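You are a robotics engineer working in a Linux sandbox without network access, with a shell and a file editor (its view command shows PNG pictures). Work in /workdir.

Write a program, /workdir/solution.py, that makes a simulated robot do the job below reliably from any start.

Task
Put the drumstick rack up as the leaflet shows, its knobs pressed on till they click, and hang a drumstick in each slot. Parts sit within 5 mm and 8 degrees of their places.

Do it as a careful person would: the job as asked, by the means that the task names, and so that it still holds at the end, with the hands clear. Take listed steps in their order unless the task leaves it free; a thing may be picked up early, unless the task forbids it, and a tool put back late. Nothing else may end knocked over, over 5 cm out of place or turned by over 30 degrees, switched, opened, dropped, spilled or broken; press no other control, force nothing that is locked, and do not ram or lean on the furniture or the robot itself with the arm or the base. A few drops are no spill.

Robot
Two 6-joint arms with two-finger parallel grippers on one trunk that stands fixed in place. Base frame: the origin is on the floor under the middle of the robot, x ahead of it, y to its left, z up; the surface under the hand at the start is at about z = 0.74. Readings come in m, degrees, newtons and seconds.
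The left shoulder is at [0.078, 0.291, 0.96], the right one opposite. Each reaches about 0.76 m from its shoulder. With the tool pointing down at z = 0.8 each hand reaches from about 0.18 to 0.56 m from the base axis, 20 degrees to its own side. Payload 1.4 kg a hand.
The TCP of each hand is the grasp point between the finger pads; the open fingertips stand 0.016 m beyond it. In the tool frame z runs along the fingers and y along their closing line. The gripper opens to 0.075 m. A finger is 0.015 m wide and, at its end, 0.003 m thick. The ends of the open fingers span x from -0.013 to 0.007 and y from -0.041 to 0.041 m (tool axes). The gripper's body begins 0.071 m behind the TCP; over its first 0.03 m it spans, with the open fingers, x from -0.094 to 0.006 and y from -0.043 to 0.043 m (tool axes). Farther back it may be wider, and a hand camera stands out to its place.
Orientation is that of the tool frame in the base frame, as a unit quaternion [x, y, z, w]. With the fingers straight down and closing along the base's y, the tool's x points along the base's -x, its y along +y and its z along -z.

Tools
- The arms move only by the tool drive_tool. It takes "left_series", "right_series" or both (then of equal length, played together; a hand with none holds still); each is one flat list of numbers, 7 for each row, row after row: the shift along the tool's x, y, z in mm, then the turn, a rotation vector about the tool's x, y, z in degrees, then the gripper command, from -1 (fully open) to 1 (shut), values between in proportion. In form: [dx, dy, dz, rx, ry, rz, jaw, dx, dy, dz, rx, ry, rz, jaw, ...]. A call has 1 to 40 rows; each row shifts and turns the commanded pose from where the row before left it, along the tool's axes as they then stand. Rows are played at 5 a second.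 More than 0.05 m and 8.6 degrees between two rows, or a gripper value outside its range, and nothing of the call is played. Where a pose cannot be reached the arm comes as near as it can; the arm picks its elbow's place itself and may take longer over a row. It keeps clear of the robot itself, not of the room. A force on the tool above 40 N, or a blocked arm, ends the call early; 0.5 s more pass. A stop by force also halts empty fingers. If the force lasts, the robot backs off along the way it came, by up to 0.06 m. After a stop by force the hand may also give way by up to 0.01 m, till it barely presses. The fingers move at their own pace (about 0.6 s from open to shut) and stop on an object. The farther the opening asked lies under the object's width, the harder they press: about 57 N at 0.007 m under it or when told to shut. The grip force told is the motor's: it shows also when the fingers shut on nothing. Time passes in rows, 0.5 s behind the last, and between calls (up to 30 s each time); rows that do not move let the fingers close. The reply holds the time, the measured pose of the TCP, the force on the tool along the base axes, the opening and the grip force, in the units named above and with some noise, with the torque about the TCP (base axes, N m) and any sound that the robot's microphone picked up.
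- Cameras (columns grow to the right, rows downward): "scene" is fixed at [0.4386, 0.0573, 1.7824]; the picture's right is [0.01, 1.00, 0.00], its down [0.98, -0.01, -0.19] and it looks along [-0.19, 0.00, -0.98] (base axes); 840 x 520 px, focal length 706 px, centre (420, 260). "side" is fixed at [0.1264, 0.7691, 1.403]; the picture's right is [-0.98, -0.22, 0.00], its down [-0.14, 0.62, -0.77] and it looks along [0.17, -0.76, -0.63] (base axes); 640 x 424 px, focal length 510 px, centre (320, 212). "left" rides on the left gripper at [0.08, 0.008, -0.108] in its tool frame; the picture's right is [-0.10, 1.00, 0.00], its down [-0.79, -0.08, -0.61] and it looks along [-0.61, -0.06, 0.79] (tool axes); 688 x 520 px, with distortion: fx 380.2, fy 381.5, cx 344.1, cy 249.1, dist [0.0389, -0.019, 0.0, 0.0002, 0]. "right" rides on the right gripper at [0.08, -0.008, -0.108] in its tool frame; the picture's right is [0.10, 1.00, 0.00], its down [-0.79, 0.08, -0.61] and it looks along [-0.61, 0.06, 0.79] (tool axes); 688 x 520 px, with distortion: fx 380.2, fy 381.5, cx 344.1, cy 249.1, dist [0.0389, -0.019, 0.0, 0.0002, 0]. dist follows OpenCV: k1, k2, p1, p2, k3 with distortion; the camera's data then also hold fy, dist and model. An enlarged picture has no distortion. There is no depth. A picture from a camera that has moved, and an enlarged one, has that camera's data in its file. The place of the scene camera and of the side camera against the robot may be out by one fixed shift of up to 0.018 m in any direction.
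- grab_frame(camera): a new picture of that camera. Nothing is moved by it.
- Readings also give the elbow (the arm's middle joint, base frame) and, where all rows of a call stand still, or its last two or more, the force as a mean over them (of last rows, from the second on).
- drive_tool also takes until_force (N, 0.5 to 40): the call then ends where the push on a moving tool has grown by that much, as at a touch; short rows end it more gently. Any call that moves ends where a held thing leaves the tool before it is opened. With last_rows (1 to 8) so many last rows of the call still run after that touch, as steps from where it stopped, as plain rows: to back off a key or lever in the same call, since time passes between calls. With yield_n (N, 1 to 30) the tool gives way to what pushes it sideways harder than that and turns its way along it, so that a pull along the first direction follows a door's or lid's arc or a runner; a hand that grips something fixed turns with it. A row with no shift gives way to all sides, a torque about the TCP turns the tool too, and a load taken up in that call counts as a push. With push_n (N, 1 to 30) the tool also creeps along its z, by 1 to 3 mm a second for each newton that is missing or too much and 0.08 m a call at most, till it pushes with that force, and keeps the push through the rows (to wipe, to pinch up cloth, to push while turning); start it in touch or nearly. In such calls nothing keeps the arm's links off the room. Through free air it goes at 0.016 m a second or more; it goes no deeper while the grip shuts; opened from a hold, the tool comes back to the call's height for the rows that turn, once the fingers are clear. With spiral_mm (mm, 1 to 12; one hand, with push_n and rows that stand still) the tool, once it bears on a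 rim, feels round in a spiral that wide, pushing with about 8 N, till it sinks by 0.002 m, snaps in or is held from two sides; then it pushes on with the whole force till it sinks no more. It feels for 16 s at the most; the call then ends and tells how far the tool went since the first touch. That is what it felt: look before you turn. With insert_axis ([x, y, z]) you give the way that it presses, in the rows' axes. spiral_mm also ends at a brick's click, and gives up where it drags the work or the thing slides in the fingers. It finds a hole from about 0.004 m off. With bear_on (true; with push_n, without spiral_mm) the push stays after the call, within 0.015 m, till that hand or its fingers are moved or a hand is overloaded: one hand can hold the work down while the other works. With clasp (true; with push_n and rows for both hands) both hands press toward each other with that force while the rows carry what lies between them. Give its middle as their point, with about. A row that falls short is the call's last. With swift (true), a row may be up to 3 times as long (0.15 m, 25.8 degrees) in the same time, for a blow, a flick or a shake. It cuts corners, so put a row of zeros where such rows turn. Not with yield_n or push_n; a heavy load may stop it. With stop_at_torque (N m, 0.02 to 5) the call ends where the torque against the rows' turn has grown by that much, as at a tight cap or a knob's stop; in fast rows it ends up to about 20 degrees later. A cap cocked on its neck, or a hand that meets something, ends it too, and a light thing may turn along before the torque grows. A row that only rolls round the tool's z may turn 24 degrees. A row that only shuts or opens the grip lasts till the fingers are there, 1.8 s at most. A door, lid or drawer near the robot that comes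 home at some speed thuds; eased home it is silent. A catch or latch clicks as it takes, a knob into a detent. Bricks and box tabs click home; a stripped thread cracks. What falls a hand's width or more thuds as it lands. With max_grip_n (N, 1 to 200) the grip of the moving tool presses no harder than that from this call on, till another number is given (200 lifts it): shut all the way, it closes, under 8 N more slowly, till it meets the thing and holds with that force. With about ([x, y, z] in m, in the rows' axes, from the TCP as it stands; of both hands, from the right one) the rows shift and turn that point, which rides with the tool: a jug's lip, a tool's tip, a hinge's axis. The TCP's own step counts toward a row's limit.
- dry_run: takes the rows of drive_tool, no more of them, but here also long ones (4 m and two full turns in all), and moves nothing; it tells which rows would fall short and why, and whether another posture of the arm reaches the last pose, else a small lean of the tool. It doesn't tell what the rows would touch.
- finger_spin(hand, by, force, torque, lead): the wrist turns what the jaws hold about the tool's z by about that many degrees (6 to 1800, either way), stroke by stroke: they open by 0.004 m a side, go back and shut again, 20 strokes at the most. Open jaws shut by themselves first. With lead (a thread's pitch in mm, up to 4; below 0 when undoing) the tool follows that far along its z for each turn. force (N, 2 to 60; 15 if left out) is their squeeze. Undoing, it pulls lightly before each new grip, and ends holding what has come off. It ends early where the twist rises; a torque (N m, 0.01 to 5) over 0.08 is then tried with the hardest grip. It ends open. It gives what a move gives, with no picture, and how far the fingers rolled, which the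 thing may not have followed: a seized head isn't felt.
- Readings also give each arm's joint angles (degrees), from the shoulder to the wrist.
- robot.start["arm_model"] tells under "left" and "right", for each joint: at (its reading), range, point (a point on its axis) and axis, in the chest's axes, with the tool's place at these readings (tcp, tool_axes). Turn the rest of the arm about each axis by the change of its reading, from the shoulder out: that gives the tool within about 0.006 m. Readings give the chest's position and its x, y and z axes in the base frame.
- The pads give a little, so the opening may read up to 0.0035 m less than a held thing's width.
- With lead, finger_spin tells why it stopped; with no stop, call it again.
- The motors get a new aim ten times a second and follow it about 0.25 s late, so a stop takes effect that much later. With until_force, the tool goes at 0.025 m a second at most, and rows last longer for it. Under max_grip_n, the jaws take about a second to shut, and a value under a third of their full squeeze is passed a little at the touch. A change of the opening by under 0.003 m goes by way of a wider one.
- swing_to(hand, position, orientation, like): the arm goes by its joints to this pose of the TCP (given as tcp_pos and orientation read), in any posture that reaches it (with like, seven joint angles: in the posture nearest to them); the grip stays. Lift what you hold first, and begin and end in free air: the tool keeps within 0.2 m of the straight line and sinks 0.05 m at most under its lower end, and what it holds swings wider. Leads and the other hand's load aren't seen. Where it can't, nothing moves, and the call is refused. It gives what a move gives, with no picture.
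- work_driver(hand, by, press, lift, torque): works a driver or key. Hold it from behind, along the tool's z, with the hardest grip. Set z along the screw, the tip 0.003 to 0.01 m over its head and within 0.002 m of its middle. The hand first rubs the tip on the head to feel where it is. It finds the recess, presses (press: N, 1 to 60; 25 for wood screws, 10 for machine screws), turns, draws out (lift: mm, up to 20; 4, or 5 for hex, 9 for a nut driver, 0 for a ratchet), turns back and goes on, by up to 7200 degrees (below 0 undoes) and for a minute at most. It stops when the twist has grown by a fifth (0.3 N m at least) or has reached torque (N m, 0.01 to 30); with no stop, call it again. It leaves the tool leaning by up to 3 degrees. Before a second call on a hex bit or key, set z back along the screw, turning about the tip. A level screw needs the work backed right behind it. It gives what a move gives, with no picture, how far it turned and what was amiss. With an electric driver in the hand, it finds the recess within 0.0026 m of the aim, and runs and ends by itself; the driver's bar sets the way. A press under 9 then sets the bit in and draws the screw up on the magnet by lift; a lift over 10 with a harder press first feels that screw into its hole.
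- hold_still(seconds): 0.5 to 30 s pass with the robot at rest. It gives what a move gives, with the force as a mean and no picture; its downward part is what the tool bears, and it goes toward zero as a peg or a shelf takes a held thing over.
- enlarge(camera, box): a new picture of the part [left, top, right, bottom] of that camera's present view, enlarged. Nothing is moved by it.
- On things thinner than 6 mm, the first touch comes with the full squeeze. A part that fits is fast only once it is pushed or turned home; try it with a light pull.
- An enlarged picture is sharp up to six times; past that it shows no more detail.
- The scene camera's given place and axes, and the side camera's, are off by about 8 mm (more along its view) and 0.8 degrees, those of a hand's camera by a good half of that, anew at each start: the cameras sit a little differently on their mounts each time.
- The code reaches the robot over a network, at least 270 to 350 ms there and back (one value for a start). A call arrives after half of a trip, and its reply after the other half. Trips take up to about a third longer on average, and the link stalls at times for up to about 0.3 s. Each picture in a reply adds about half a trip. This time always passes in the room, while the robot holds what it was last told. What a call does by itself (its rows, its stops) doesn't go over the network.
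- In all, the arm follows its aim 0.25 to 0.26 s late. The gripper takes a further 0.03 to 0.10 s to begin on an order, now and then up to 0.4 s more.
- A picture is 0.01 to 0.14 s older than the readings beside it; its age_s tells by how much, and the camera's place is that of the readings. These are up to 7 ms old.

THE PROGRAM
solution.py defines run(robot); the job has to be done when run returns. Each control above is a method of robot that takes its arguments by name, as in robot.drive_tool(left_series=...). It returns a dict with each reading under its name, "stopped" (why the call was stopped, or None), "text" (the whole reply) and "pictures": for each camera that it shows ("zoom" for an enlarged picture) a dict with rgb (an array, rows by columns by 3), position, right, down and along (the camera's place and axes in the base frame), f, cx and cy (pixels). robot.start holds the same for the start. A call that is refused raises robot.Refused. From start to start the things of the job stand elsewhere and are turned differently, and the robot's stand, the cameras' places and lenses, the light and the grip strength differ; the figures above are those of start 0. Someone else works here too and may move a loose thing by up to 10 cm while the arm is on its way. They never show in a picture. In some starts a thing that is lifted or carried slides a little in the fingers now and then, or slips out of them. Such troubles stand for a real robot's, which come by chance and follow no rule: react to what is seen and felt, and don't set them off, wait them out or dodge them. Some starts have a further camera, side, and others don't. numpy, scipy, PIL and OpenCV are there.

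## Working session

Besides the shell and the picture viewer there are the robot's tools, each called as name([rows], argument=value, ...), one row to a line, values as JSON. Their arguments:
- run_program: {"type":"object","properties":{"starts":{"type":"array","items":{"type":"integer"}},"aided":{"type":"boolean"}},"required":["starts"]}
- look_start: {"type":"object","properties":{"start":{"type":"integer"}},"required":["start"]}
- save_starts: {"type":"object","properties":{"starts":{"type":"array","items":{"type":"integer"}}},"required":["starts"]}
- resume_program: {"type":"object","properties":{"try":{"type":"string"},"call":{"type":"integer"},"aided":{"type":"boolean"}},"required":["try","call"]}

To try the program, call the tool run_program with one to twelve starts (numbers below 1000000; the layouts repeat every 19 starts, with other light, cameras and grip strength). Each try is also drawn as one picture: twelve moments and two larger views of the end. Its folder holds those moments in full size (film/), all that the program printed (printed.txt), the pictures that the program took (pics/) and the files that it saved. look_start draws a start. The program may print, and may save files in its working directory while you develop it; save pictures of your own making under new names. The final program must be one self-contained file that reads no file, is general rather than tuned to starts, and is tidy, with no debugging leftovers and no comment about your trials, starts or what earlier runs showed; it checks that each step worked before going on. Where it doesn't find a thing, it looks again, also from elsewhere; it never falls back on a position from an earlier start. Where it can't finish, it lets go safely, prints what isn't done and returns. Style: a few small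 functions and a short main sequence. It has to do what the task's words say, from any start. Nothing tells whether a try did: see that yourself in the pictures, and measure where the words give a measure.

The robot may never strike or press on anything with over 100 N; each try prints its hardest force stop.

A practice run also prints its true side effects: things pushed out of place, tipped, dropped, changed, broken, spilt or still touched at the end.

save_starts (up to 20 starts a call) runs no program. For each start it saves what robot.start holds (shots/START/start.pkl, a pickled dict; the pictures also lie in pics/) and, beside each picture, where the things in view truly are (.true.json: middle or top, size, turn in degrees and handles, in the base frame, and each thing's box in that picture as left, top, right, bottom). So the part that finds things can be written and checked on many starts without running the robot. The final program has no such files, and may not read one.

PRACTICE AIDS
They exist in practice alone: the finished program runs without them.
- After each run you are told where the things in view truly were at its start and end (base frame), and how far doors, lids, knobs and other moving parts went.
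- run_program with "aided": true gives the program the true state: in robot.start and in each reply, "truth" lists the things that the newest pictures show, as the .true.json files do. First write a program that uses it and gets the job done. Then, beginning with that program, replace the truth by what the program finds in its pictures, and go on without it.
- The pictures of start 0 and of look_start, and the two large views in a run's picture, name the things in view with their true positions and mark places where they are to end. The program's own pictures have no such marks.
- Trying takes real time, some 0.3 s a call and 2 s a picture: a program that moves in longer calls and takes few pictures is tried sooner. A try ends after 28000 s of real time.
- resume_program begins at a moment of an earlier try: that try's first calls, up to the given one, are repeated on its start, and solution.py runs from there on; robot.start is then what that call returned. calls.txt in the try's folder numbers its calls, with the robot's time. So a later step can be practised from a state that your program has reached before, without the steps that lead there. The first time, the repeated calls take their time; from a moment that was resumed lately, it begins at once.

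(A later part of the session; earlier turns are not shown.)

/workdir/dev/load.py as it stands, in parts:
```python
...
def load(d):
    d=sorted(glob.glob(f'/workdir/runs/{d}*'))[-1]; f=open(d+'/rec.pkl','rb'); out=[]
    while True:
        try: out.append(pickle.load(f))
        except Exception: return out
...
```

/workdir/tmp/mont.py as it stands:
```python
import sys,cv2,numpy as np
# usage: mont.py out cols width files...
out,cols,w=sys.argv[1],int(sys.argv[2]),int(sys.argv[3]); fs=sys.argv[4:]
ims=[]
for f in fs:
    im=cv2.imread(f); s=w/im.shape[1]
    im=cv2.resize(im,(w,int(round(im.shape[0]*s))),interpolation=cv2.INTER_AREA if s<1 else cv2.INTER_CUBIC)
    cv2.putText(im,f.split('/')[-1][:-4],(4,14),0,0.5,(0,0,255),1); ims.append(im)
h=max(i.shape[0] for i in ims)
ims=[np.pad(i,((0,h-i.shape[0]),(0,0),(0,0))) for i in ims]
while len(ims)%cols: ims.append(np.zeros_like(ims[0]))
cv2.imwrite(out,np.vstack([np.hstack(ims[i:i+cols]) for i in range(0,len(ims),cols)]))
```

run_program(starts=[1,16,4,12], aided=true)

```text
start 1: the program ran to its end; ended at 48 s after 16 calls; force stops 0; side effects: none; picture: runs/009_start1/film.png
truly, at the start (base frame, m): rack post middle [0.37, -0.16, 0.77], turned -90.0 degrees; rack post middle [0.37, -0.225, 0.77], turned -90.0 degrees; slotted bar middle [0.225, 0.07, 0.766], turned -90.0 degrees; chicken drumstick middle [0.223, 0.399, 0.775], turned 3.0 degrees; chicken drumstick middle [0.274, 0.361, 0.775], turned 176.0 degrees; chicken drumstick middle [0.322, 0.399, 0.775], turned 2.0 degrees; chicken drumstick middle [0.364, 0.361, 0.775], turned -175.0 degrees; chicken drumstick middle [0.418, 0.399, 0.775], turned -2.0 degrees; post knob middle [0.245, -0.303, 0.764], turned -76.0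 degrees; post knob middle [0.18, -0.207, 0.764], turned -122.0 degrees; long yellow board middle [0.32, 0.09, 0.755], turned -90.0 degrees; drip pan middle [0.37, 0.07, 0.771], turned -90.0 degrees; steel chicken tray middle [0.32, 0.38, 0.761], turned -90.0 degrees; drumstick rack leaflet middle [0.57, 0.09, 0.873], turned -90.0 degrees
truly, at the end (base frame, m): rack post middle [0.37, -0.16, 0.77], turned -90.0 degrees; rack post middle [0.37, -0.225, 0.77], turned -90.0 degrees; slotted bar middle [0.225, 0.07, 0.766], turned -90.0 degrees; chicken drumstick middle [0.223, 0.399, 0.775], turned 3.0 degrees; chicken drumstick middle [0.274, 0.361, 0.775], turned 176.0 degrees; chicken drumstick middle [0.322, 0.399, 0.775], turned 2.0 degrees; chicken drumstick middle [0.364, 0.361, 0.775], turned -175.0 degrees; chicken drumstick middle [0.418, 0.399, 0.775], turned -2.0 degrees; post knob middle [0.245, -0.303, 0.764], turned -76.0 degrees; post knob middle [0.18, -0.207, 0.764], turned -122.0 degrees; long yellow board middle [0.32, 0.09, 0.755], turned -90.0 degrees; drip pan middle [0.37, 0.07, 0.771], turned -90.0 degrees; steel chicken tray middle [0.32, 0.38, 0.761], turned -90.0 degrees; drumstick rack leaflet middle [0.57, 0.09, 0.873], turned -90.0 degrees
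EXC AttributeError: 'NoneType' object has no attribute 'width'

start 16: the program ran to its end; ended at 74 s after 27 calls; force stops 1, the hardest at 46 N; side effects: none; picture: runs/009_start16/film.png
truly, at the start (base frame, m): rack post middle [0.42, -0.11, 0.77], turned -90.0 degrees; rack post middle [0.42, -0.175, 0.77], turned -90.0 degrees; slotted bar middle [0.275, 0.12, 0.766], turned -90.0 degrees; chicken drumstick middle [0.273, 0.449, 0.775], turned 3.0 degrees; chicken drumstick middle [0.324, 0.411, 0.775], turned 176.0 degrees; chicken drumstick middle [0.372, 0.449, 0.775], turned 2.0 degrees; chicken drumstick middle [0.414, 0.411, 0.775], turned -175.0 degrees; chicken drumstick middle [0.468, 0.449, 0.775], turned -2.0 degrees; post knob middle [0.389, -0.279, 0.764], turned -48.0 degrees; post knob middle [0.265, -0.193, 0.764], turned -80.0 degrees; long yellow board middle [0.37, 0.14, 0.755], turned -90.0 degrees; drip pan middle [0.42, 0.12, 0.771], turned -90.0 degrees; steel chicken tray middle [0.37, 0.43, 0.761], turned -90.0 degrees; drumstick rack leaflet middle [0.62, 0.14, 0.873], turned -90.0 degrees
truly, at the end (base frame, m): rack post middle [0.42, -0.11, 0.77], turned -90.0 degrees; rack post middle [0.42, -0.175, 0.77], turned -90.0 degrees; slotted bar middle [0.275, 0.12, 0.766], turned -90.0 degrees; chicken drumstick middle [0.273, 0.449, 0.775], turned 3.0 degrees; chicken drumstick middle [0.33, 0.41, 0.775], turned 173.0 degrees; chicken drumstick middle [0.372, 0.449, 0.775], turned 2.0 degrees; chicken drumstick middle [0.414, 0.411, 0.775], turned -175.0 degrees; chicken drumstick middle [0.468, 0.449, 0.775], turned -2.0 degrees; post knob middle [0.389, -0.279, 0.764], turned -48.0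 degrees; post knob middle [0.265, -0.193, 0.764], turned -80.0 degrees; steel chicken tray middle [0.37, 0.43, 0.761], turned -90.0 degrees; long yellow board middle [0.37, 0.14, 0.755], turned -90.0 degrees; drip pan middle [0.42, 0.12, 0.771], turned -90.0 degrees; drumstick rack leaflet middle [0.62, 0.14, 0.873], turned -90.0 degrees
EXC <run_path>.Setback: stopped in row 3 (left hand): the force on the tool passed its limit at 46 N (the readings are from after the stop); the commanded pose is now the measured one

start 4: the program ran to its end; ended at 124 s after 73 calls; force stops 0; side effects: none; picture: runs/009_start4/film.png
truly, at the start (base frame, m): rack post middle [0.42, -0.21, 0.77], turned -90.0 degrees; rack post middle [0.42, -0.275, 0.77], turned -90.0 degrees; slotted bar middle [0.275, 0.02, 0.766], turned -90.0 degrees; chicken drumstick middle [0.273, 0.349, 0.775], turned 3.0 degrees; chicken drumstick middle [0.324, 0.311, 0.775], turned 176.0 degrees; chicken drumstick middle [0.372, 0.349, 0.775], turned 2.0 degrees; chicken drumstick middle [0.414, 0.311, 0.775], turned -175.0 degrees; chicken drumstick middle [0.468, 0.349, 0.775], turned -2.0 degrees; post knob middle [0.438, -0.309, 0.764], turned 13.0 degrees; post knob middle [0.244, -0.337, 0.764], turned -24.0 degrees; drip pan middle [0.42, 0.02, 0.771], turned -90.0 degrees; long yellow board middle [0.37, 0.04, 0.755], turned -90.0 degrees; steel chicken tray middle [0.37, 0.33, 0.761], turned -90.0 degrees; drumstick rack leaflet middle [0.625, 0.026, 0.873], turned -88.0 degrees
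truly, at the end (base frame, m): rack post middle [0.42, -0.21, 0.77], turned -90.0 degrees; rack post middle [0.42, -0.275, 0.77], turned -90.0 degrees; slotted bar middle [0.275, 0.02, 0.766], turned -90.0 degrees; chicken drumstick middle [0.274, 0.35, 0.775], turned 3.0 degrees; chicken drumstick middle [0.331, 0.31, 0.775], turned 177.0 degrees; chicken drumstick middle [0.39, 0.349, 0.776], turned -1.0 degrees; chicken drumstick middle [0.421, 0.31, 0.775], turned 177.0 degrees; chicken drumstick middle [0.468, 0.35, 0.775], turned -2.0 degrees; post knob middle [0.438, -0.309, 0.764], turned 13.0 degrees; post knob middle [0.244, -0.337, 0.764], turned -24.0 degrees; steel chicken tray middle [0.37, 0.331, 0.761], turned -90.0 degrees; long yellow board middle [0.37, 0.04, 0.755], turned -90.0 degrees; drip pan middle [0.42, 0.02, 0.771], turned -90.0 degrees; drumstick rack leaflet middle [0.625, 0.026, 0.873], turned -88.0 degrees
EXC AttributeError: 'NoneType' object has no attribute 'width'

start 12: the program ran to its end; ended at 137 s after 75 calls; force stops 1, the hardest at 51 N; side effects: drum leg3 is still touched; picture: runs/009_start12/film.png
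truly, at the start (base frame, m): rack post middle [0.42, -0.16, 0.77], turned -90.0 degrees; rack post middle [0.42, -0.225, 0.77], turned -90.0 degrees; slotted bar middle [0.275, 0.07, 0.766], turned -90.0 degrees; chicken drumstick middle [0.273, 0.399, 0.775], turned 3.0 degrees; chicken drumstick middle [0.324, 0.361, 0.775], turned 176.0 degrees; chicken drumstick middle [0.372, 0.399, 0.775], turned 2.0 degrees; chicken drumstick middle [0.414, 0.361, 0.775], turned -175.0 degrees; chicken drumstick middle [0.468, 0.399, 0.775], turned -2.0 degrees; post knob middle [0.314, -0.324, 0.764], turned -20.0 degrees; post knob middle [0.449, -0.259, 0.764], turned 4.0 degrees; long yellow board middle [0.37, 0.09, 0.755], turned -90.0 degrees; drip pan middle [0.42, 0.07, 0.771], turned -90.0 degrees; steel chicken tray middle [0.37, 0.38, 0.761], turned -90.0 degrees; drumstick rack leaflet middle [0.629, 0.055, 0.873], turned -89.0 degrees
truly, at the end (base frame, m): rack post middle [0.42, -0.16, 0.77], turned -90.0 degrees; rack post middle [0.42, -0.225, 0.77], turned -90.0 degrees; slotted bar middle [0.275, 0.07, 0.766], turned -90.0 degrees; chicken drumstick middle [0.273, 0.399, 0.775], turned 3.0 degrees; chicken drumstick middle [0.329, 0.36, 0.775], turned 178.0 degrees; chicken drumstick middle [0.369, 0.399, 0.775], turned 6.0 degrees; chicken drumstick middle [0.417, 0.36, 0.775], turned -177.0 degrees; chicken drumstick middle [0.468, 0.399, 0.775], turned -2.0 degrees; post knob middle [0.314, -0.324, 0.764], turned -20.0 degrees; post knob middle [0.449, -0.259, 0.764], turned 4.0 degrees; steel chicken tray middle [0.37, 0.38, 0.761], turned -90.0 degrees; long yellow board middle [0.37, 0.09, 0.755], turned -90.0 degrees; drip pan middle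 [0.42, 0.07, 0.771], turned -90.0 degrees; drumstick rack leaflet middle [0.629, 0.055, 0.873], turned -89.0 degrees; long green board middle [0.592, 0.09, 0.536], turned -90.0 degrees
EXC <run_path>.Setback: stopped in row 2 (left hand): the force on the tool passed its limit at 51 N (the readings are from after the stop); the commanded pose is now the measured one
```

```bash
cd /workdir; for s in 4 12 16; do echo == $s; sed -n '/SAVED/,$p' runs/009_start$s/log.txt | grep -v "^ \|Traceback" | cut -c1-220; done; cat > tmp/q.py <<'E'
import sys;sys.path.insert(0,'/workdir/dev')
from load import *
for d in('009_start16','009_start12','009_start4'):
  for n,i,k,r in load(d):
    if n=='drive_tool' and (23<i<33 or i>70) and 'left_series' in k: print(d[9:],i,np.reshape(k['left_series'],(-1,7))[:,:3].sum(0),r['left_tcp_pos'],r['left_wrist_force'],r['left_opening'],r['left_grip_force'],bool(r['stopped']))
E
python tmp/q.py; ls runs/009_start16/film | tail -4
```

```text
== 4
[20 56s] SAVED call 20
[20 56s] grasp 4.273189401726324 ('left', 'drumstick', array([307.57, 368.7 , 772.77])) Grasp(place=array([0., 0., 2.]), width=24, spare=9, yaw=180, pitch=-18, roll=-20, depth=8)
[22 63s]   study ['left'] boar:0.53 pan:0.67 tray:0.94 post:0.46 drum:0.95 drum:0.87 drum:0.56 drum:0.88 drum:0.77 L[-1.1, -1.6, -0.1] R[-0.2, 0.2, -0.1] 0.2s
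[22 63s]      err pan[-11.3, 8.1, 0.3] drum[-19.0, 4.9, 0.6] drum[-18.9, 5.5, 2.7] drum[-20.0, 7.1, 4.7] drum[-19.4, 7.3, 0.7] drum[-20.2, 9.5, 0.7]
[24 65s]   study ['left'] boar:0.57 pan:0.79 tray:0.97 post:0.67 drum:0.96 drum:0.79 drum:0.62 drum:0.88 drum:0.80 L[-0.4, 0.1, -0.2] R[-0.0, -0.0, 0.1] 0.2s
[24 65s]      err pan[-11.3, 8.1, 0.4] drum[-18.9, 4.9, 0.8] drum[-18.8, 5.7, 2.6] drum[-19.9, 7.4, 4.5] drum[-19.4, 7.3, 0.8] drum[-20.3, 9.4, 0.9]
[37 84s] PIVOT 200 24.299999999999997 tilt 95 yaw 176.0 centre in tool [-62.24  14.71  -1.37]
[41 88s] PIVOT 30 24.5 tilt 95 yaw 177.0 centre in tool [-61.88  14.8   -1.77]
[45 92s] PIVOT 20 24.5 tilt 95 yaw 177.0 centre in tool [-61.87  14.37  -1.19]
[49 95s] PIVOT 12 24.8 tilt 42 yaw -169.0 centre in tool [-52.17  14.15  51.57]
[53 99s] PIVOT 8 24.8 tilt 42 yaw -169.0 centre in tool [-52.17  14.15  51.57]
[57 103s] PIVOT 5 24.8 tilt 24 yaw -165.0 centre in tool [-36.48  12.15  65.26]
[61 106s] PIVOT 3 24.8 tilt 24 yaw -165.0 centre in tool [-36.45  12.18  65.17]
[65 110s] PIVOT 2 24.8 tilt 24 yaw -165.0 centre in tool [-36.45  12.18  65.17]
[73 122s] PIVOT laid back 33.2 tilt 95 yaw -1.0 centre in tool [-35.63  63.3   66.14]
[73 122s] grasp 0 None None
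AttributeError: 'NoneType' object has no attribute 'width'

[73 122s] real 143 s {'drive_tool': [43, 83.1], 'grab_frame': [30, 31.0]} cpu 20
== 12
[20 58s] SAVED call 20
[20 58s] grasp 4.757782696341686 ('left', 'drumstick', array([325.8 , 413.07, 773.01])) Grasp(place=array([0., 0., 2.]), width=24, spare=9, yaw=180, pitch=-10, roll=-20, depth=8)
[22 65s]   study ['left'] bar:0.50 boar:0.53 pan:0.67 tray:0.97 drum:0.93 drum:0.95 drum:0.78 drum:0.92 drum:0.79 L[-1.2, -0.8, -0.7] R[-0.1, 0.3, 0.3] 0.4s
[22 65s]      err drum[-1.6, -0.8, 1.8] drum[-1.7, -0.9, 2.4] drum[-2.2, -0.3, 1.4]
[24 67s]   study ['left'] boar:0.53 pan:0.75 tray:0.97 drum:0.89 drum:0.97 drum:0.91 drum:0.92 drum:0.79 L[-0.1, 0.0, -0.2] R[0.0, 0.1, 0.3] 0.4s
[24 67s]      err drum[-1.5, -0.7, 2.0] drum[-1.7, -0.8, 2.5] drum[-2.2, -0.3, 1.6]
[33 81s] PIVOT 200 24.2 tilt 94 yaw 176.0 centre in tool [-55.1    2.04   1.94]
[37 85s] PIVOT 30 24.2 tilt 94 yaw 176.0 centre in tool [-55.45   1.56   2.3 ]
[41 88s] PIVOT 20 24.5 tilt 94 yaw 176.0 centre in tool [-55.46   1.62   2.43]
[45 92s] PIVOT 12 24.5 tilt 78 yaw -179.0 centre in tool [-55.85   1.66  18.34]
[49 96s] PIVOT 8 24.5 tilt 77 yaw -179.0 centre in tool [-54.84   1.33  19.19]
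[53 100s] PIVOT 5 24.8 tilt 24 yaw -166.0 centre in tool [-22.91  -1.46  64.35]
[57 104s] PIVOT 3 24.8 tilt 24 yaw -166.0 centre in tool [-21.92  -1.51  64.44]
[61 108s] PIVOT 2 24.8 tilt 24 yaw -166.0 centre in tool [-21.81  -1.31  64.42]
[69 121s] PIVOT laid back 32.9 tilt 94 yaw 3.0 centre in tool [-20.05 -61.82  26.78]
[69 121s] grasp 0.07285862754083731 ('left', 'drumstick', array([407.55, 413.43, 773.28])) Grasp(place=array([0., 0., 2.]), width=24, spare=9, yaw=0, pitch=6, roll=10, depth=8)
[71 131s]   study ['left'] boar:0.88 tray:0.90 drum:0.90 drum:0.95 drum:0.86 drum:0.18 drum:0.97 L[1.1, 0.2, -0.6] R[0.0, 0.0, 0.0] 0.4s
[71 131s]      err drum[-2.2, -0.0, 1.8] drum[-1.3, 0.1, 2.5] drum[-12.5, -2.2, 1.1] drum[-2.2, -0.2, 1.7]
[73 133s]   study ['left'] boar:0.73 tray:0.97 drum:0.86 drum:0.69 drum:0.91 drum:0.09 drum:0.96 L[-0.6, 0.5, 0.6] R[0.0, 0.1, 0.0] 0.3s
[73 133s]      err drum[-2.2, -0.1, 1.7] drum[-1.5, 0.1, 2.5] drum[-12.4, -2.2, 1.1] drum[-2.1, -0.2, 1.7]
[75 137s]    reply drive_tool {'stopped': 'stopped in row 2 (left hand): the force on the tool passed its limit at 51 N (the readings are from after the stop); the commanded pose is now the measured one', 'stops so far':
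<run_path>.Setback: stopped in row 2 (left hand): the force on the tool passed its limit at 51 N (the readings are from after the stop); the commanded pose is now the measured one

[75 137s] real 159 s {'drive_tool': [43, 91.7], 'grab_frame': [32, 33.6]} cpu 21
== 16
[22 64s] SAVED call 22
[22 64s] grasp 1.9535565981493699 ('left', 'drumstick', array([327.71, 463.97, 771.05])) Grasp(place=array([0., 0., 2.]), width=24, spare=9, yaw=0, pitch=12, roll=-20, depth=8)
[24 69s]   study ['left'] boar:0.80 tray:0.61 drum:0.69 drum:0.66 drum:0.85 drum:0.94 drum:0.54 L[1.2, -1.0, -0.4] R[-0.0, 0.1, 0.2] 0.3s
[24 69s]      err drum[-0.8, -0.6, 2.9] drum[-6.5, -6.2, 1.5]
[26 72s]   study ['left'] boar:0.82 tray:0.62 drum:0.70 drum:0.78 drum:0.82 drum:0.93 drum:0.51 L[-0.2, -0.2, -0.3] R[-0.0, 0.0, 0.0] 0.2s
[26 72s]      err drum[-0.7, -0.4, 2.7] drum[-6.5, -6.2, 1.5]
[27 74s]    reply drive_tool {'stopped': 'stopped in row 3 (left hand): the force on the tool passed its limit at 46 N (the readings are from after the stop); the commanded pose is now the measured one', 'stops so far': 
<run_path>.Setback: stopped in row 3 (left hand): the force on the tool passed its limit at 46 N (the readings are from after the stop); the commanded pose is now the measured one

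[27 74s] real 83 s {'drive_tool': [14, 38.4], 'grab_frame': [13, 15.1]} cpu 19
16 25 [ 0.42  7.65 19.21] [0.3261, 0.468, 0.8027] [-2.4, 0.4, 1.2] 0.0335 0.1 False
16 27 [ 2.25 10.66 21.4 ] [0.3241, 0.4661, 0.7963] [-0.2, 0.0, -1.5] 0.0335 0.1 True
12 25 [-2.48 -8.69 23.02] [0.3232, 0.4201, 0.7791] [-2.2, -1.5, 7.4] 0.0325 0.1 False
12 26 [0. 0. 0.] [0.3237, 0.4203, 0.7788] [-3.5, -1.3, 6.5] 0.0242 57.7 False
12 27 [0. 0. 0.] [0.3237, 0.4203, 0.7788] [-3.3, -2.0, 5.8] 0.0242 57.8 False
12 28 [ -4.12  16.44 -46.42] [0.3227, 0.41, 0.8259] [0.9, 1.6, -3.4] 0.0242 57.8 False
12 29 [-19.98  14.21 -41.98] [0.3224, 0.3862, 0.8682] [2.9, 0.1, -1.4] 0.0242 58.2 False
12 30 [-42.54   7.23 -31.57] [0.3198, 0.3397, 0.8947] [0.0, 1.5, -1.2] 0.0242 58.2 False
12 31 [  2.58   8.64 -23.43] [0.3196, 0.3398, 0.9191] [0.4, 1.4, -2.6] 0.0242 58.3 False
12 72 [ 1.64 -6.79 21.35] [0.4145, 0.4186, 0.8039] [-3.4, -1.2, 3.2] 0.0329 0.0 False
12 74 [ 1.51 -6.6  26.17] [0.412, 0.4159, 0.7941] [7.0, 3.8, 35.9] 0.0332 0.7 False
12 75 [-1.65 -6.91 15.9 ] [0.4123, 0.412, 0.7945] [-2.1, -0.9, 1.0] 0.0329 0.0 True
4 25 [-5.07 -6.63 22.69] [0.327, 0.3677, 0.7771] [-2.6, -3.2, 11.1] 0.0333 0.0 False
4 26 [-2.5  -1.74  1.78] [0.3275, 0.3679, 0.7767] [-4.1, -5.7, 13.3] 0.0333 0.1 False
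4 27 [-2.63 -2.06  1.18] [0.3276, 0.3677, 0.7767] [-4.8, -2.4, 13.7] 0.0333 0.0 False
4 28 [-2.43 -2.18  1.2 ] [0.3276, 0.3676, 0.7763] [-7.2, -2.8, 19.3] 0.0333 0.1 False
4 29 [-2.26 -2.06  0.85] [0.3274, 0.3675, 0.7761] [-4.6, -3.5, 21.2] 0.0332 0.1 False
4 30 [0. 0. 0.] [0.3263, 0.3679, 0.7749] [-5.5, -3.5, 18.2] 0.0243 51.7 False
4 31 [0. 0. 0.] [0.327, 0.3681, 0.7749] [-5.1, -3.1, 17.3] 0.0243 52.2 False
4 32 [  1.7   15.79 -46.55] [0.3205, 0.3551, 0.8146] [1.3, 0.8, -2.3] 0.0243 51.8 False
4 71 [  9.58  15.77 -41.1 ] [0.3275, 0.3675, 0.8177] [0.3, 0.1, -1.9] 0.0332 0.0 False
08_58s.png
09_64s.png
10_69s.png
11_74s.png
```

```bash
cd /workdir; python tmp/mont.py tmp/b.png 3 600 runs/009_start4/v003.jpg runs/009_start1/v003.jpg runs/009_start12/v003.jpg runs/009_start16/v026.jpg runs/009_start12/v024.jpg $(ls runs/009_start12/pics/*left.png | tail -5 | head -1); for s in 4 1 16; do sed -n '1,/SAVED/p' runs/009_start$s/log.txt | grep -v " study" | cut -c1-150 | awk 'NR<3 || (/\] (post|knob|drumstick|tray) /)'; sed -n '1,/SAVED/p' runs/009_start$s/log.txt | grep err | tail -2 | cut -c1-200; done
```

```text
[5 6s]      err bar[-11.9, 4.9, -2.4]
[5 6s]      err bar[-11.5, 4.1, -0.7]
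[5 6s] tray [(0.97, 350, 337, 752), (0.72, 241, 334, 752), (0.56, 409, 339, 752), (0.48, 327, 105, 752)]
[9 25s] tray [(0.98, 351, 337, 754), (0.94, 342, 337, 754), (0.76, 243, 334, 754), (0.46, 468, 340, 754), (0.4, 335, 106, 754)]
[9 25s] post [(0.77, 459, 194, 766), (0.76, 463, 36, 765), (0.75, 463, 22, 765), (0.74, 337, -270, 769), (0.74, 467, -135, 765), (0.69, 335, -205, 770
[9 25s] knob [(0.82, 436, -301, 752), (0.73, 242, -333, 754), (0.65, 435, -301, 769), (0.58, 235, -326, 765), (0.58, 243, -333, 774), (0.53, 428, -308
[9 25s] drumstick [(0.91, 258, 300, 771), (0.84, 308, 370, 772), (0.81, 390, 372, 772), (0.8, 356, 303, 772), (0.76, 448, 305, 771), (0.43, 300, 214, 
[17 50s]      err bar[-11.0, 4.6, 0.8] pan[-11.4, 8.0, 0.5] drum[-19.3, 4.5, 3.7] drum[-20.7, 6.1, 5.7] drum[-19.8, 6.8, 1.3] drum[-20.5, 9.5, 0.9]
[19 55s]      err bar[-11.0, 4.5, 1.0] pan[-11.3, 8.1, 0.5]
[5 6s]      err bar[-2.7, -2.5, -4.4]
[5 6s]      err bar[-2.7, -0.8, -2.3]
[5 6s] tray [(0.97, 314, 379, 752), (0.63, 319, 150, 752), (0.33, 317, -227, 752), (0.33, 321, 15, 752)]
[5 6s] tray [(1.01, 314, 379, 752), (0.97, 314, 379, 752), (0.7, 265, 379, 752), (0.61, 317, 150, 752), (0.33, 317, -227, 752)]
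[5 6s] post [(0.8, 288, -226, 768), (0.8, 288, -160, 767), (0.72, 448, -160, 768), (0.69, 448, -225, 768), (0.53, 443, 316, 761), (0.5, 443, 291, 762)
[5 6s] knob [(0.79, 243, -304, 753), (0.68, 178, -208, 752), (0.67, 243, -305, 770), (0.5, 169, -209, 762), (0.5, 178, -209, 770), (0.45, 254, -304, 7
[5 6s] drumstick [(0.92, 273, 414, 769), (0.84, 355, 414, 769), (0.74, 320, 346, 768), (0.73, 411, 346, 769), (0.38, 359, 257, 769), (0.38, 270, 256, 
[13 43s]      err pan[-2.7, 2.6, -0.8] drum[-5.3, -5.9, 2.4] drum[-6.1, -5.2, 2.2] drum[-5.3, -3.8, 1.1]
[15 47s]      err bar[-2.7, 1.9, 1.0] pan[-2.5, 2.5, -0.8]
[5 7s]      err bar[-1.9, 0.2, -1.7]
[5 7s] bar [(0.96, 274, 120, 760), (0.92, 274, 120, 760), (0.7, 274, 173, 760), (0.68, 274, 67, 760), (0.59, 274, 226, 761)]
[5 7s] tray [(0.83, 362, 430, 752), (0.61, 356, 201, 752), (0.59, 428, 430, 752), (0.43, 356, 63, 752)]
[9 25s] tray [(0.88, 360, 430, 754), (0.86, 360, 430, 754), (0.59, 428, 430, 754), (0.51, 356, 201, 754), (0.4, 356, 63, 754)]
[9 25s] post [(0.78, 340, -176, 769), (0.73, 468, -43, 771), (0.72, 340, -110, 769), (0.69, 468, 117, 771), (0.66, 499, -176, 770), (0.63, 497, -111, 
[9 25s] knob [(0.87, 388, -280, 752), (0.85, 264, -193, 753), (0.73, 264, -194, 770), (0.72, 388, -280, 769), (0.61, 254, -192, 763), (0.55, 381, -284
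[9 25s] drumstick [(0.82, 328, 464, 770), (0.76, 409, 464, 771), (0.76, 374, 396, 770), (0.75, 275, 396, 770), (0.61, 465, 396, 770), (0.38, 425, 303,
[15 47s]      err drum[-0.7, -0.7, 3.4] drum[-6.1, -4.9, 0.9]
[19 58s]      err drum[-0.6, -1.1, 3.3] drum[-6.1, -5.4, 0.9]
```

View /workdir/tmp/b.png

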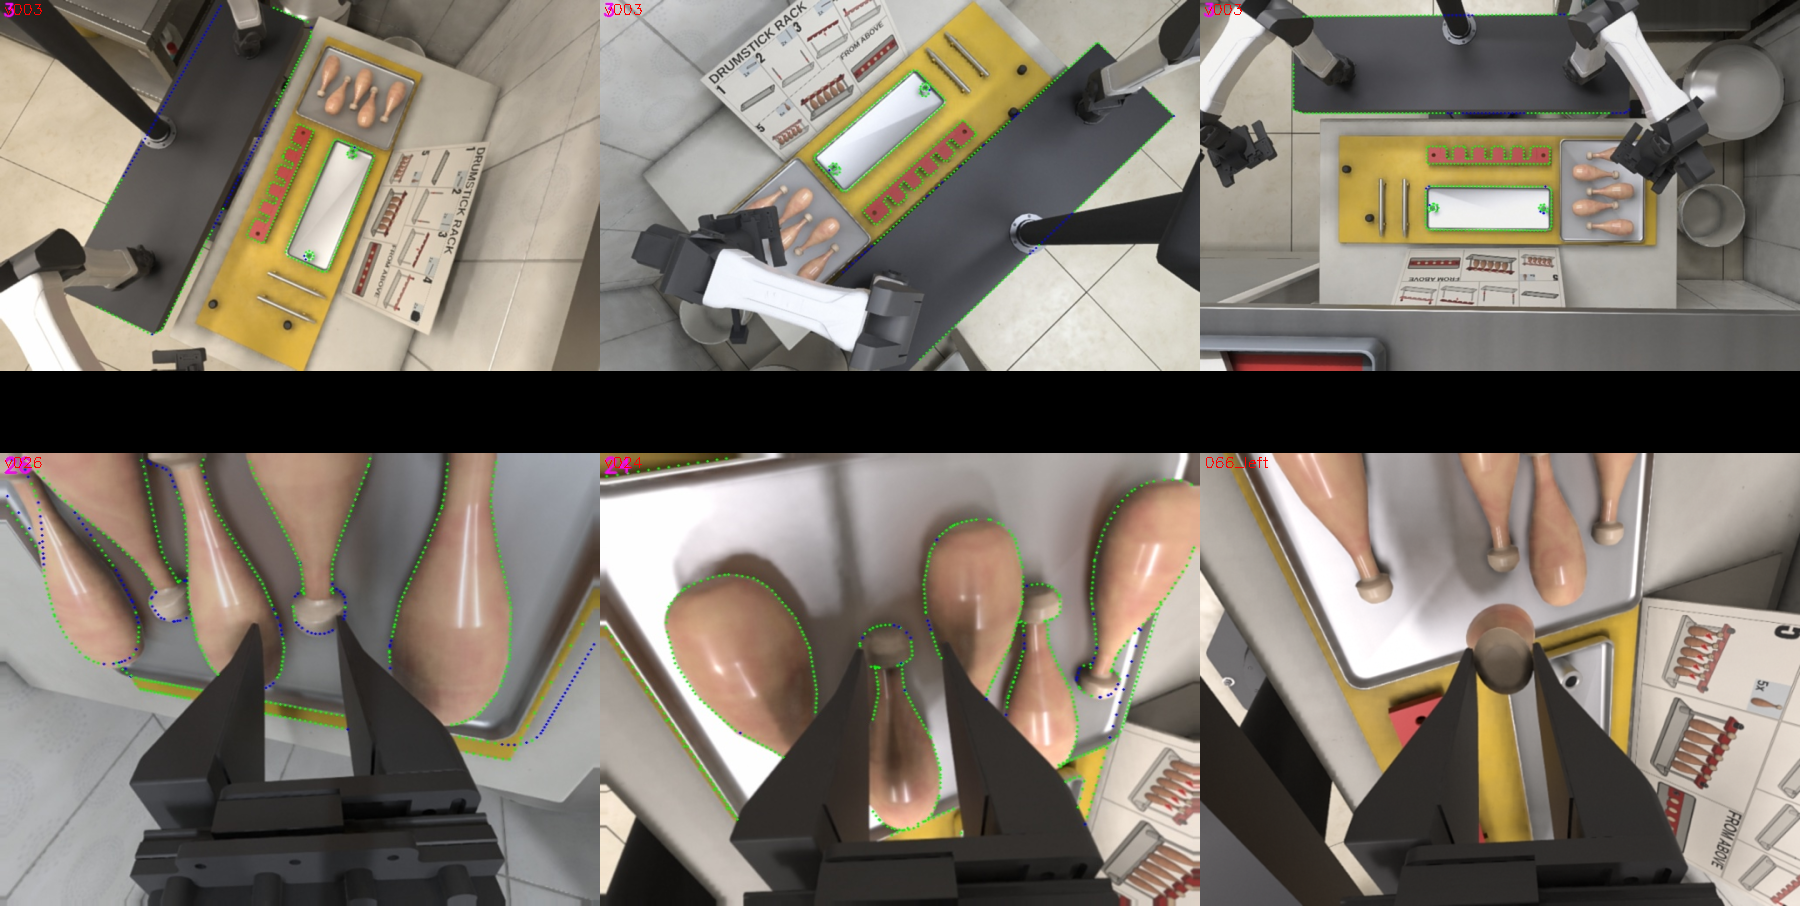

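```bash
cd /workdir; ls; ls src dev tmp runs; wc -l src/*.py; cat build.sh
```

```text
__pycache__
build.sh
dev
pics
runs
shots
solution.py
src
start0
tmp
dev:
ideal.py
kin.py
load.py
mock.py
off.py
rec.py
replay.py
shapefit.py
sub.py
why.py

runs:
002_start10
003_start10
003_start5
004_start0
005_start10
005_start5
006_start3
006_start5
007_start0
007_start14
007_start16
007_start2
007_start5
007_start8
008_start0
008_start16
009_start1
009_start12
009_start16
009_start4

src:
10_geom.py
20_shapes.py
30_vision.py
40_arm.py
50_cell.py
60_find.py
70_handle.py
80_build.py

tmp:
a.png
b.png
err.py
exp.py
fing.py
kin0.py
loc.pkl
loc.py
loc2.pkl
loc2.py
main1.py
main2.py
main3.py
main4.py
mont.py
off
plan.py
q.py
t.py
tab.py
top.txt
  130 src/10_geom.py
  148 src/20_shapes.py
  299 src/30_vision.py
   87 src/40_arm.py
  222 src/50_cell.py
  102 src/60_find.py
  134 src/70_handle.py
   96 src/80_build.py
 1218 total
#!/bin/bash
# usage: build.sh [extra files]  (dev build with recorder)
cd /workdir; cat src/*.py "$@" dev/rec.py > solution.py; python -m py_compile solution.py && wc -l solution.py
```

```bash
cd /workdir; cat src/10_geom.py src/20_shapes.py
```

```text
"""Put up the drumstick rack: posts, slotted bar, knobs, then a drumstick in each slot.

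The arms' readings are only roughly true, so every step is guided by the cameras: outline
models of the parts are fitted to the edges in the pictures, and each fit also refines a model
of the arms' errors. Lengths are in mm and angles in degrees; a twist is [shift, turn].
"""
import collections
import copy
import functools
import itertools

import cv2
import numpy as np
from scipy.spatial import cKDTree
from scipy.spatial.transform import Rotation

X, Y, Z = np.eye(3)
inv, norm = np.linalg.inv, np.linalg.norm


# ---------------------------------------------------------------- geometry

def unit(v):
    return v / (norm(v, axis=-1, keepdims=True) + 1e-12)


def shift(v):
    pose = np.eye(4)
    pose[:3, 3] = v
    return pose


def turn(v):
    pose = np.eye(4)
    pose[:3, :3] = cv2.Rodrigues(np.radians(np.array(v, float)))[0]
    return pose


def frame(origin, z, y):
    """The pose at origin with this z axis, its y axis as near to y as can be."""
    pose, x = shift(origin), unit(np.cross(y, z))
    pose[:3, :3] = np.c_[x, np.cross(unit(z), x), unit(z)]
    return pose


def apply(pose, points):
    return np.asarray(points) @ pose[:3, :3].T + pose[:3, 3]


def nudged(pose, twist):
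    """The pose shifted, and turned about its own origin, along the base axes."""
    out = turn(twist[3:]) @ pose
    out[:3, 3] = pose[:3, 3] + twist[:3]
    return out


def twist_between(start, end):
    spin = Rotation.from_matrix(end[:3, :3] @ start[:3, :3].T).as_rotvec(degrees=True)
    return np.r_[end[:3, 3] - start[:3, 3], spin]


def angle(a, b):
    return np.degrees(np.arccos(np.clip(unit(a) @ unit(b), -1, 1)))


def heading(v):
    return np.degrees(np.arctan2(v[1], v[0]))


def twist_slopes(axes, origin):
    """Shifts along the axes and turns about them at origin, as twists about the base's origin."""
    return np.block([[axes, np.radians(np.cross(origin, axes.T).T)], [0 * axes, axes]])


def tool_pose(position, yaw=0, pitch=0, roll=0):
    """Fingers straight down, then raised by pitch toward the heading yaw."""
    return shift(position) @ turn(Z * yaw) @ turn(Y * (180 - pitch)) @ turn(Z * roll)


# ---------------------------------------------------------------- kinematics

SIDE = {"left": -1, "right": 1}
JOINT_LOW = np.array([-148, -88, 22, -88, 15, -118])
JOINT_HIGH = np.array([173, 118, 175, 88, 165, 118])
LINK_MASSES = (0, 1.3, 1.0, 0.5, 0.4, 0.7)
LINK_CENTRES = ((0, 0, 0), (0, 0, 130), (120, 0, 55), (60, 0, 30), (0, 0, 0), (75, 0, 0))


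def link_poses(hand, q):
    """Turret, upper arm, forearm, wrist, hand, flange and tool."""
    s = SIDE[hand]
    steps = [shift([60, -300 * s, 960]) @ turn(Z * s * q[0]), shift(X * 20) @ turn(Y * q[1]),
             shift(Z * 264) @ turn(Y * (q[2] - 90)), shift([245, 0, 60]) @ turn(Y * q[3]),
             shift(X * 74) @ turn(Z * s * (90 - q[4])), turn(X * s * q[5]),
             shift([166.3, 0, -44]) @ turn(Y * 90)]
    return list(itertools.accumulate(steps, np.matmul))


def joints_for(hand, tool):
    """Joint angles for a tool pose; beyond the arm's reach they leave the joints' range."""
    s = SIDE[hand]
    wrist = apply(tool, [-44, 0, -166.3]) - [60, -300 * s, 960]
    local = turn(-Z * heading(wrist)) @ tool
    dip, swing = np.arctan2(-local[2, 2], local[0, 2]), np.arcsin(np.clip(local[1, 2], -1, 1))
    rest = turn(-Z * np.degrees(swing)) @ turn(-Y * np.degrees(dip)) @ local
    out, up = norm(wrist[:2]) - 20 - 74 * np.cos(dip), wrist[2] + 74 * np.sin(dip)
    upper, fore, crank = 264, np.hypot(245, 60), np.arctan2(60, 245)
    bend = np.arccos(np.clip((out ** 2 + up ** 2 - upper ** 2 - fore ** 2) / (2 * upper * fore), -1, 1))
    lean = np.arctan2(out, up) - np.arctan2(fore * np.sin(bend), upper + fore * np.cos(bend))
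    q = [lean, bend + crank, dip - lean - bend - crank + np.pi / 2, np.pi / 2 - s * swing,
         s * np.arctan2(rest[2, 1], rest[1, 1])]
    return np.r_[s * heading(wrist), np.degrees(q)]


def joint_room(q):
    return min((q - JOINT_LOW).min(), (JOINT_HIGH - q).min())


def joint_axes(hand, links):
    s = SIDE[hand]
    return np.array([link[:3, :3] @ axis for link, axis in zip(links, (s * Z, Y, Y, Y, -s * Z, s * X))])


def gravity_torques(hand, q):
    links = link_poses(hand, q)[:6]
    centres = np.array([apply(link, centre) for link, centre in zip(links, LINK_CENTRES)])
    levers = centres - np.array(links)[:, None, :3, 3]
    return -9.81e-3 * np.triu(np.cross(joint_axes(hand, links)[:, None], levers)[..., 2]) @ LINK_MASSES


# ---------------------------------------------------------------- shapes

class Solid:
    """A closed surface over a stack of counter-clockwise rings; slack is its outline's doubt."""

    def __init__(self, rings, colour, slack=0.3, hides=True):
        self.a = np.array(rings, float)
        self.b = np.roll(self.a, -1, axis=1)
        self.colour, self.slack, self.hides = colour, slack, hides
        self.quads = np.stack([self.a[:-1], self.b[:-1], self.b[1:], self.a[1:]], axis=2)
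        self.normals = np.cross(self.b[1:] - self.a[:-1], self.a[1:] - self.b[:-1])

    def cloud(self):
        """Points on the surface, for judging clearances; sparse on the robot's bulky parts."""
        gap = 3.5 if self.colour else 16
        rings = np.vstack([np.linspace(a, b, int(np.abs(b - a).max() / gap) + 2) for a, b in itertools.pairwise(self.a)])
        lines = [*zip(rings.reshape(-1, 3), np.roll(rings, 1, axis=1).reshape(-1, 3))]
        if self.hides:
            lines += [(corner, cap.mean(0)) for cap in self.a[[0, -1]] for corner in cap]
        points = np.vstack([np.linspace(a, b, int(norm(b - a) / gap) + 2) for a, b in lines])
        return points[np.unique((points / gap).round(), axis=0, return_index=True)[1]]

    def facing(self, eye):
        """Which faces an eye sees: the lower cap, each band of quads, the upper cap."""
        sides = ((eye - self.a[:-1]) * self.normals).sum(-1) > 0
        return np.vstack([eye[2] < self.a[0, :, 2], sides, eye[2] > self.a[-1, :, 2]]).astype(int)

    def outline(self, eye):
        """The silhouette's segments, running counter-clockwise as the eye sees them."""
        front = self.facing(eye)
        sense = np.r_[np.diff(front, axis=0).ravel(), (np.roll(front, 1, axis=1) - front)[1:-1].ravel()]
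        segments = np.stack([np.vstack([*self.a, *self.a[:-1]]), np.vstack([*self.b, *self.a[1:]])], axis=1)
        return np.concatenate([segments[sense > 0], segments[sense < 0, ::-1]])


def refined(rows, step=14):
    """The rows of a profile with more put between, at most step apart in the first column."""
    rows = np.array(rows, float)
    parts = [np.linspace(a, b, int((b[0] - a[0]) // step) + 1, endpoint=False) for a, b in zip(rows, rows[1:])]
    return np.vstack(parts + [rows[-1:]])


def lathe(profile, colour, centre=(0, 0), sides=28, **options):
    """A turned solid from rows (z, radius) or (z, radius along x, radius along y)."""
    t = np.linspace(0, 2 * np.pi, sides, endpoint=False)
    return Solid([np.c_[centre[0] + row[1] * np.cos(t), centre[1] + row[-1] * np.sin(t), row[0] + 0 * t]
                  for row in refined(profile)], colour, **options)


def prism(corners, low, high, colour, **options):
    return Solid([[(x, y, z) for x, y in corners] for z in (low, high)], colour, **options)


def block(rows, colour=None, **options):
    """A solid from rectangular sections (z, x from, x to, y from, y to)."""
    return Solid([[(a, c, z), (b, c, z), (b, d, z), (a, d, z)] for z, a, b, c, d in refined(rows)],
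                 colour, **options)


def rounded_rectangle(half_x, half_y, radius):
    corners = enumerate([(1, 1), (-1, 1), (-1, -1), (1, -1)])
    return [(sx * (half_x - radius) + radius * np.cos(t), sy * (half_y - radius) + radius * np.sin(t))
            for k, (sx, sy) in corners for t in np.linspace(k, k + 1, 5) * np.pi / 2]


BOARD_TOP = 754
POST_Y = (-150, 150)
SLOT_Y = (-106, -53, 0, 53, 106)
SOCKET_FLOOR, SOCKET_TOP = 4, 34
POST_SHOULDER, POST_LENGTH = 140, 160
BAR_THICK, KNOB_HEIGHT = 9, 20


def bar_corners():
    notch = [(-23.8, 13), (-16.7, 8.95), (9, 8.95), (9, -8.95), (-16.7, -8.95), (-23.8, -13)]
    slots = [(x, y + slot) for slot in SLOT_Y[::-1] for x, y in notch]
    return [(-23.8, -167.7), (23.8, -167.7), (23.8, 167.7), (-23.8, 167.7)] + slots


# The board's origin is on its top, a drumstick's in its knuckle, other parts' on their underside.
SHAPES = {
    "board": [prism(rounded_rectangle(149.6, 439.4, 1), -14, -1.8, "yellow", slack=1.0, hides=False)],
    "tray": [prism(rounded_rectangle(140.2, 115.2, 14.5), 12.7, 12.8, "steel", slack=1.5, hides=False)],
    "pan": [prism(rounded_rectangle(60, 172.2, 12), 14.9, 15, "steel", slack=1.0, hides=False)]
    + [lathe([(3.6, 11.7), (SOCKET_TOP, 11.7)], "steel", (0, y)) for y in POST_Y]
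    + [lathe([(32.5, 6.2), (32.6, 6.2)], "bore", (0, y), slack=0.6, hides=False) for y in POST_Y],
    "post": [lathe([(0, 5), (1, 6), (POST_SHOULDER, 6), (POST_SHOULDER, 4), (157.5, 4), (POST_LENGTH, 2.5)],
                   "steel")],
    "bar": [prism(bar_corners(), 0, BAR_THICK, "red")],
    "knob": [lathe([(0, 11), (16, 11), (KNOB_HEIGHT, 7)], "black")],
    "drumstick": [lathe([(-116.7, 3.3, 4), (-115.5, 7.9, 9.5), (-112.5, 12, 14.5), (-107.5, 15, 18),
                         (-94.5, 18.4, 22.2), (-80.5, 19, 22.8), (-59, 15.8, 19), (-36, 8.8, 10.5),
                         (-24.5, 5.7, 6.8), (-18.5, 5.3, 6.3), (-8, 5.5, 6.5), (-6.5, 7.5, 7.5), (-4, 12, 12),
                         (4, 11.8, 11.8), (7.5, 9.3, 9.3), (9, 7, 7), (9.5, 5, 5)], "skin", slack=0.5)],
    "post holder": [block([(z - 3, 0, 16, -11, 11), (z + 3, 0, 16, -11, 11)], "yellow") for z in (15, 125)],
    "bar holder": [block([(-8, -31, 31, y - 4, y + 4), (6, -31, 31, y - 4, y + 4)], "yellow") for y in (-80, 80)],
    "pedestal": [prism([(-80, -433), (162.5, -433), (162.5, 433), (-80, 433)], 795, 857, "black", slack=2, hides=False)]
    + [block([(795, -80, 162, y, y + 144), (857, -80, 162, y, y + 144)]) for y in range(-432, 432, 144)],
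    "upper arm": [block([(-35, -36, 36, -45, 45), (300, -36, 36, -45, 45)])],
    "forearm": [block([(25, a, a + 70, -42, 42), (95, a, a + 70, -42, 42)]) for a in range(0, 280, 70)],
    "wrist": [block([(-32, -32, 40, -38, 38), (30, -32, 106, -38, 38), (92, 0, 106, -32, 32)])],
    "palm": [block([(-87, -94, 7, -43, 43), (-63, -94, 7, -43, 43)]),
             lathe([(-200, 31), (-87, 31)], None, (-44, 0), sides=10),
             block([(-124, -15, 75, -15, 15), (-114, -15, 75, -15, 15)]),
             block([(-133, 73, 103, -21, 21), (-103, 73, 103, -21, 21)])],
}
FINGER = [(-64, -93, 7.5, 2.5, 23.6), (-54.2, -93, 7.5, 2.5, 24), (-44, -66.5, 7.3, 2.5, 20.15),
          (-31, -48.5, 7.1, 2.4, 14.9), (-11.6, -30.5, 6.9, 0.9, 7.05), (15, -7, 6.5, 0, 2.6), (16, -4, 4.7, 0, 1.6)]


class Body:
    """Something placed relative to a parent: a part, a piece of the robot or a camera."""

    def __init__(self, kind, state=np.eye(4), parent=None):
        self.kind, self.state, self.parent, self.solids = kind, state, parent, SHAPES.get(kind, [])

    @property
    def pose(self):
        return self.parent.pose @ self.state if self.parent else self.state

    def step(self, start, twist):
        self.state = nudged(start, twist)

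    def slopes(self):
        return twist_slopes(self.parent.pose[:3, :3] if self.parent else np.eye(3), self.point())

    def point(self, x=0, y=0, z=0):
        return apply(self.pose, [x, y, z])

    @property
    def axis(self):
        return self.pose[:3, 2]

    def middle(self):
        return self.cloud().mean(0)

    def cloud(self):
        return apply(self.pose, np.vstack([solid.cloud for solid in self.solids]))


@functools.cache
def gripper_solids(opening):
    half = opening / 2
    return [block([(z, a, b, half + c, half + d) for z, a, b, c, d in FINGER], "black"),
            block([(z, a, b, -half - d, -half - c) for z, a, b, c, d in FINGER], "black"), *SHAPES["palm"]]
```

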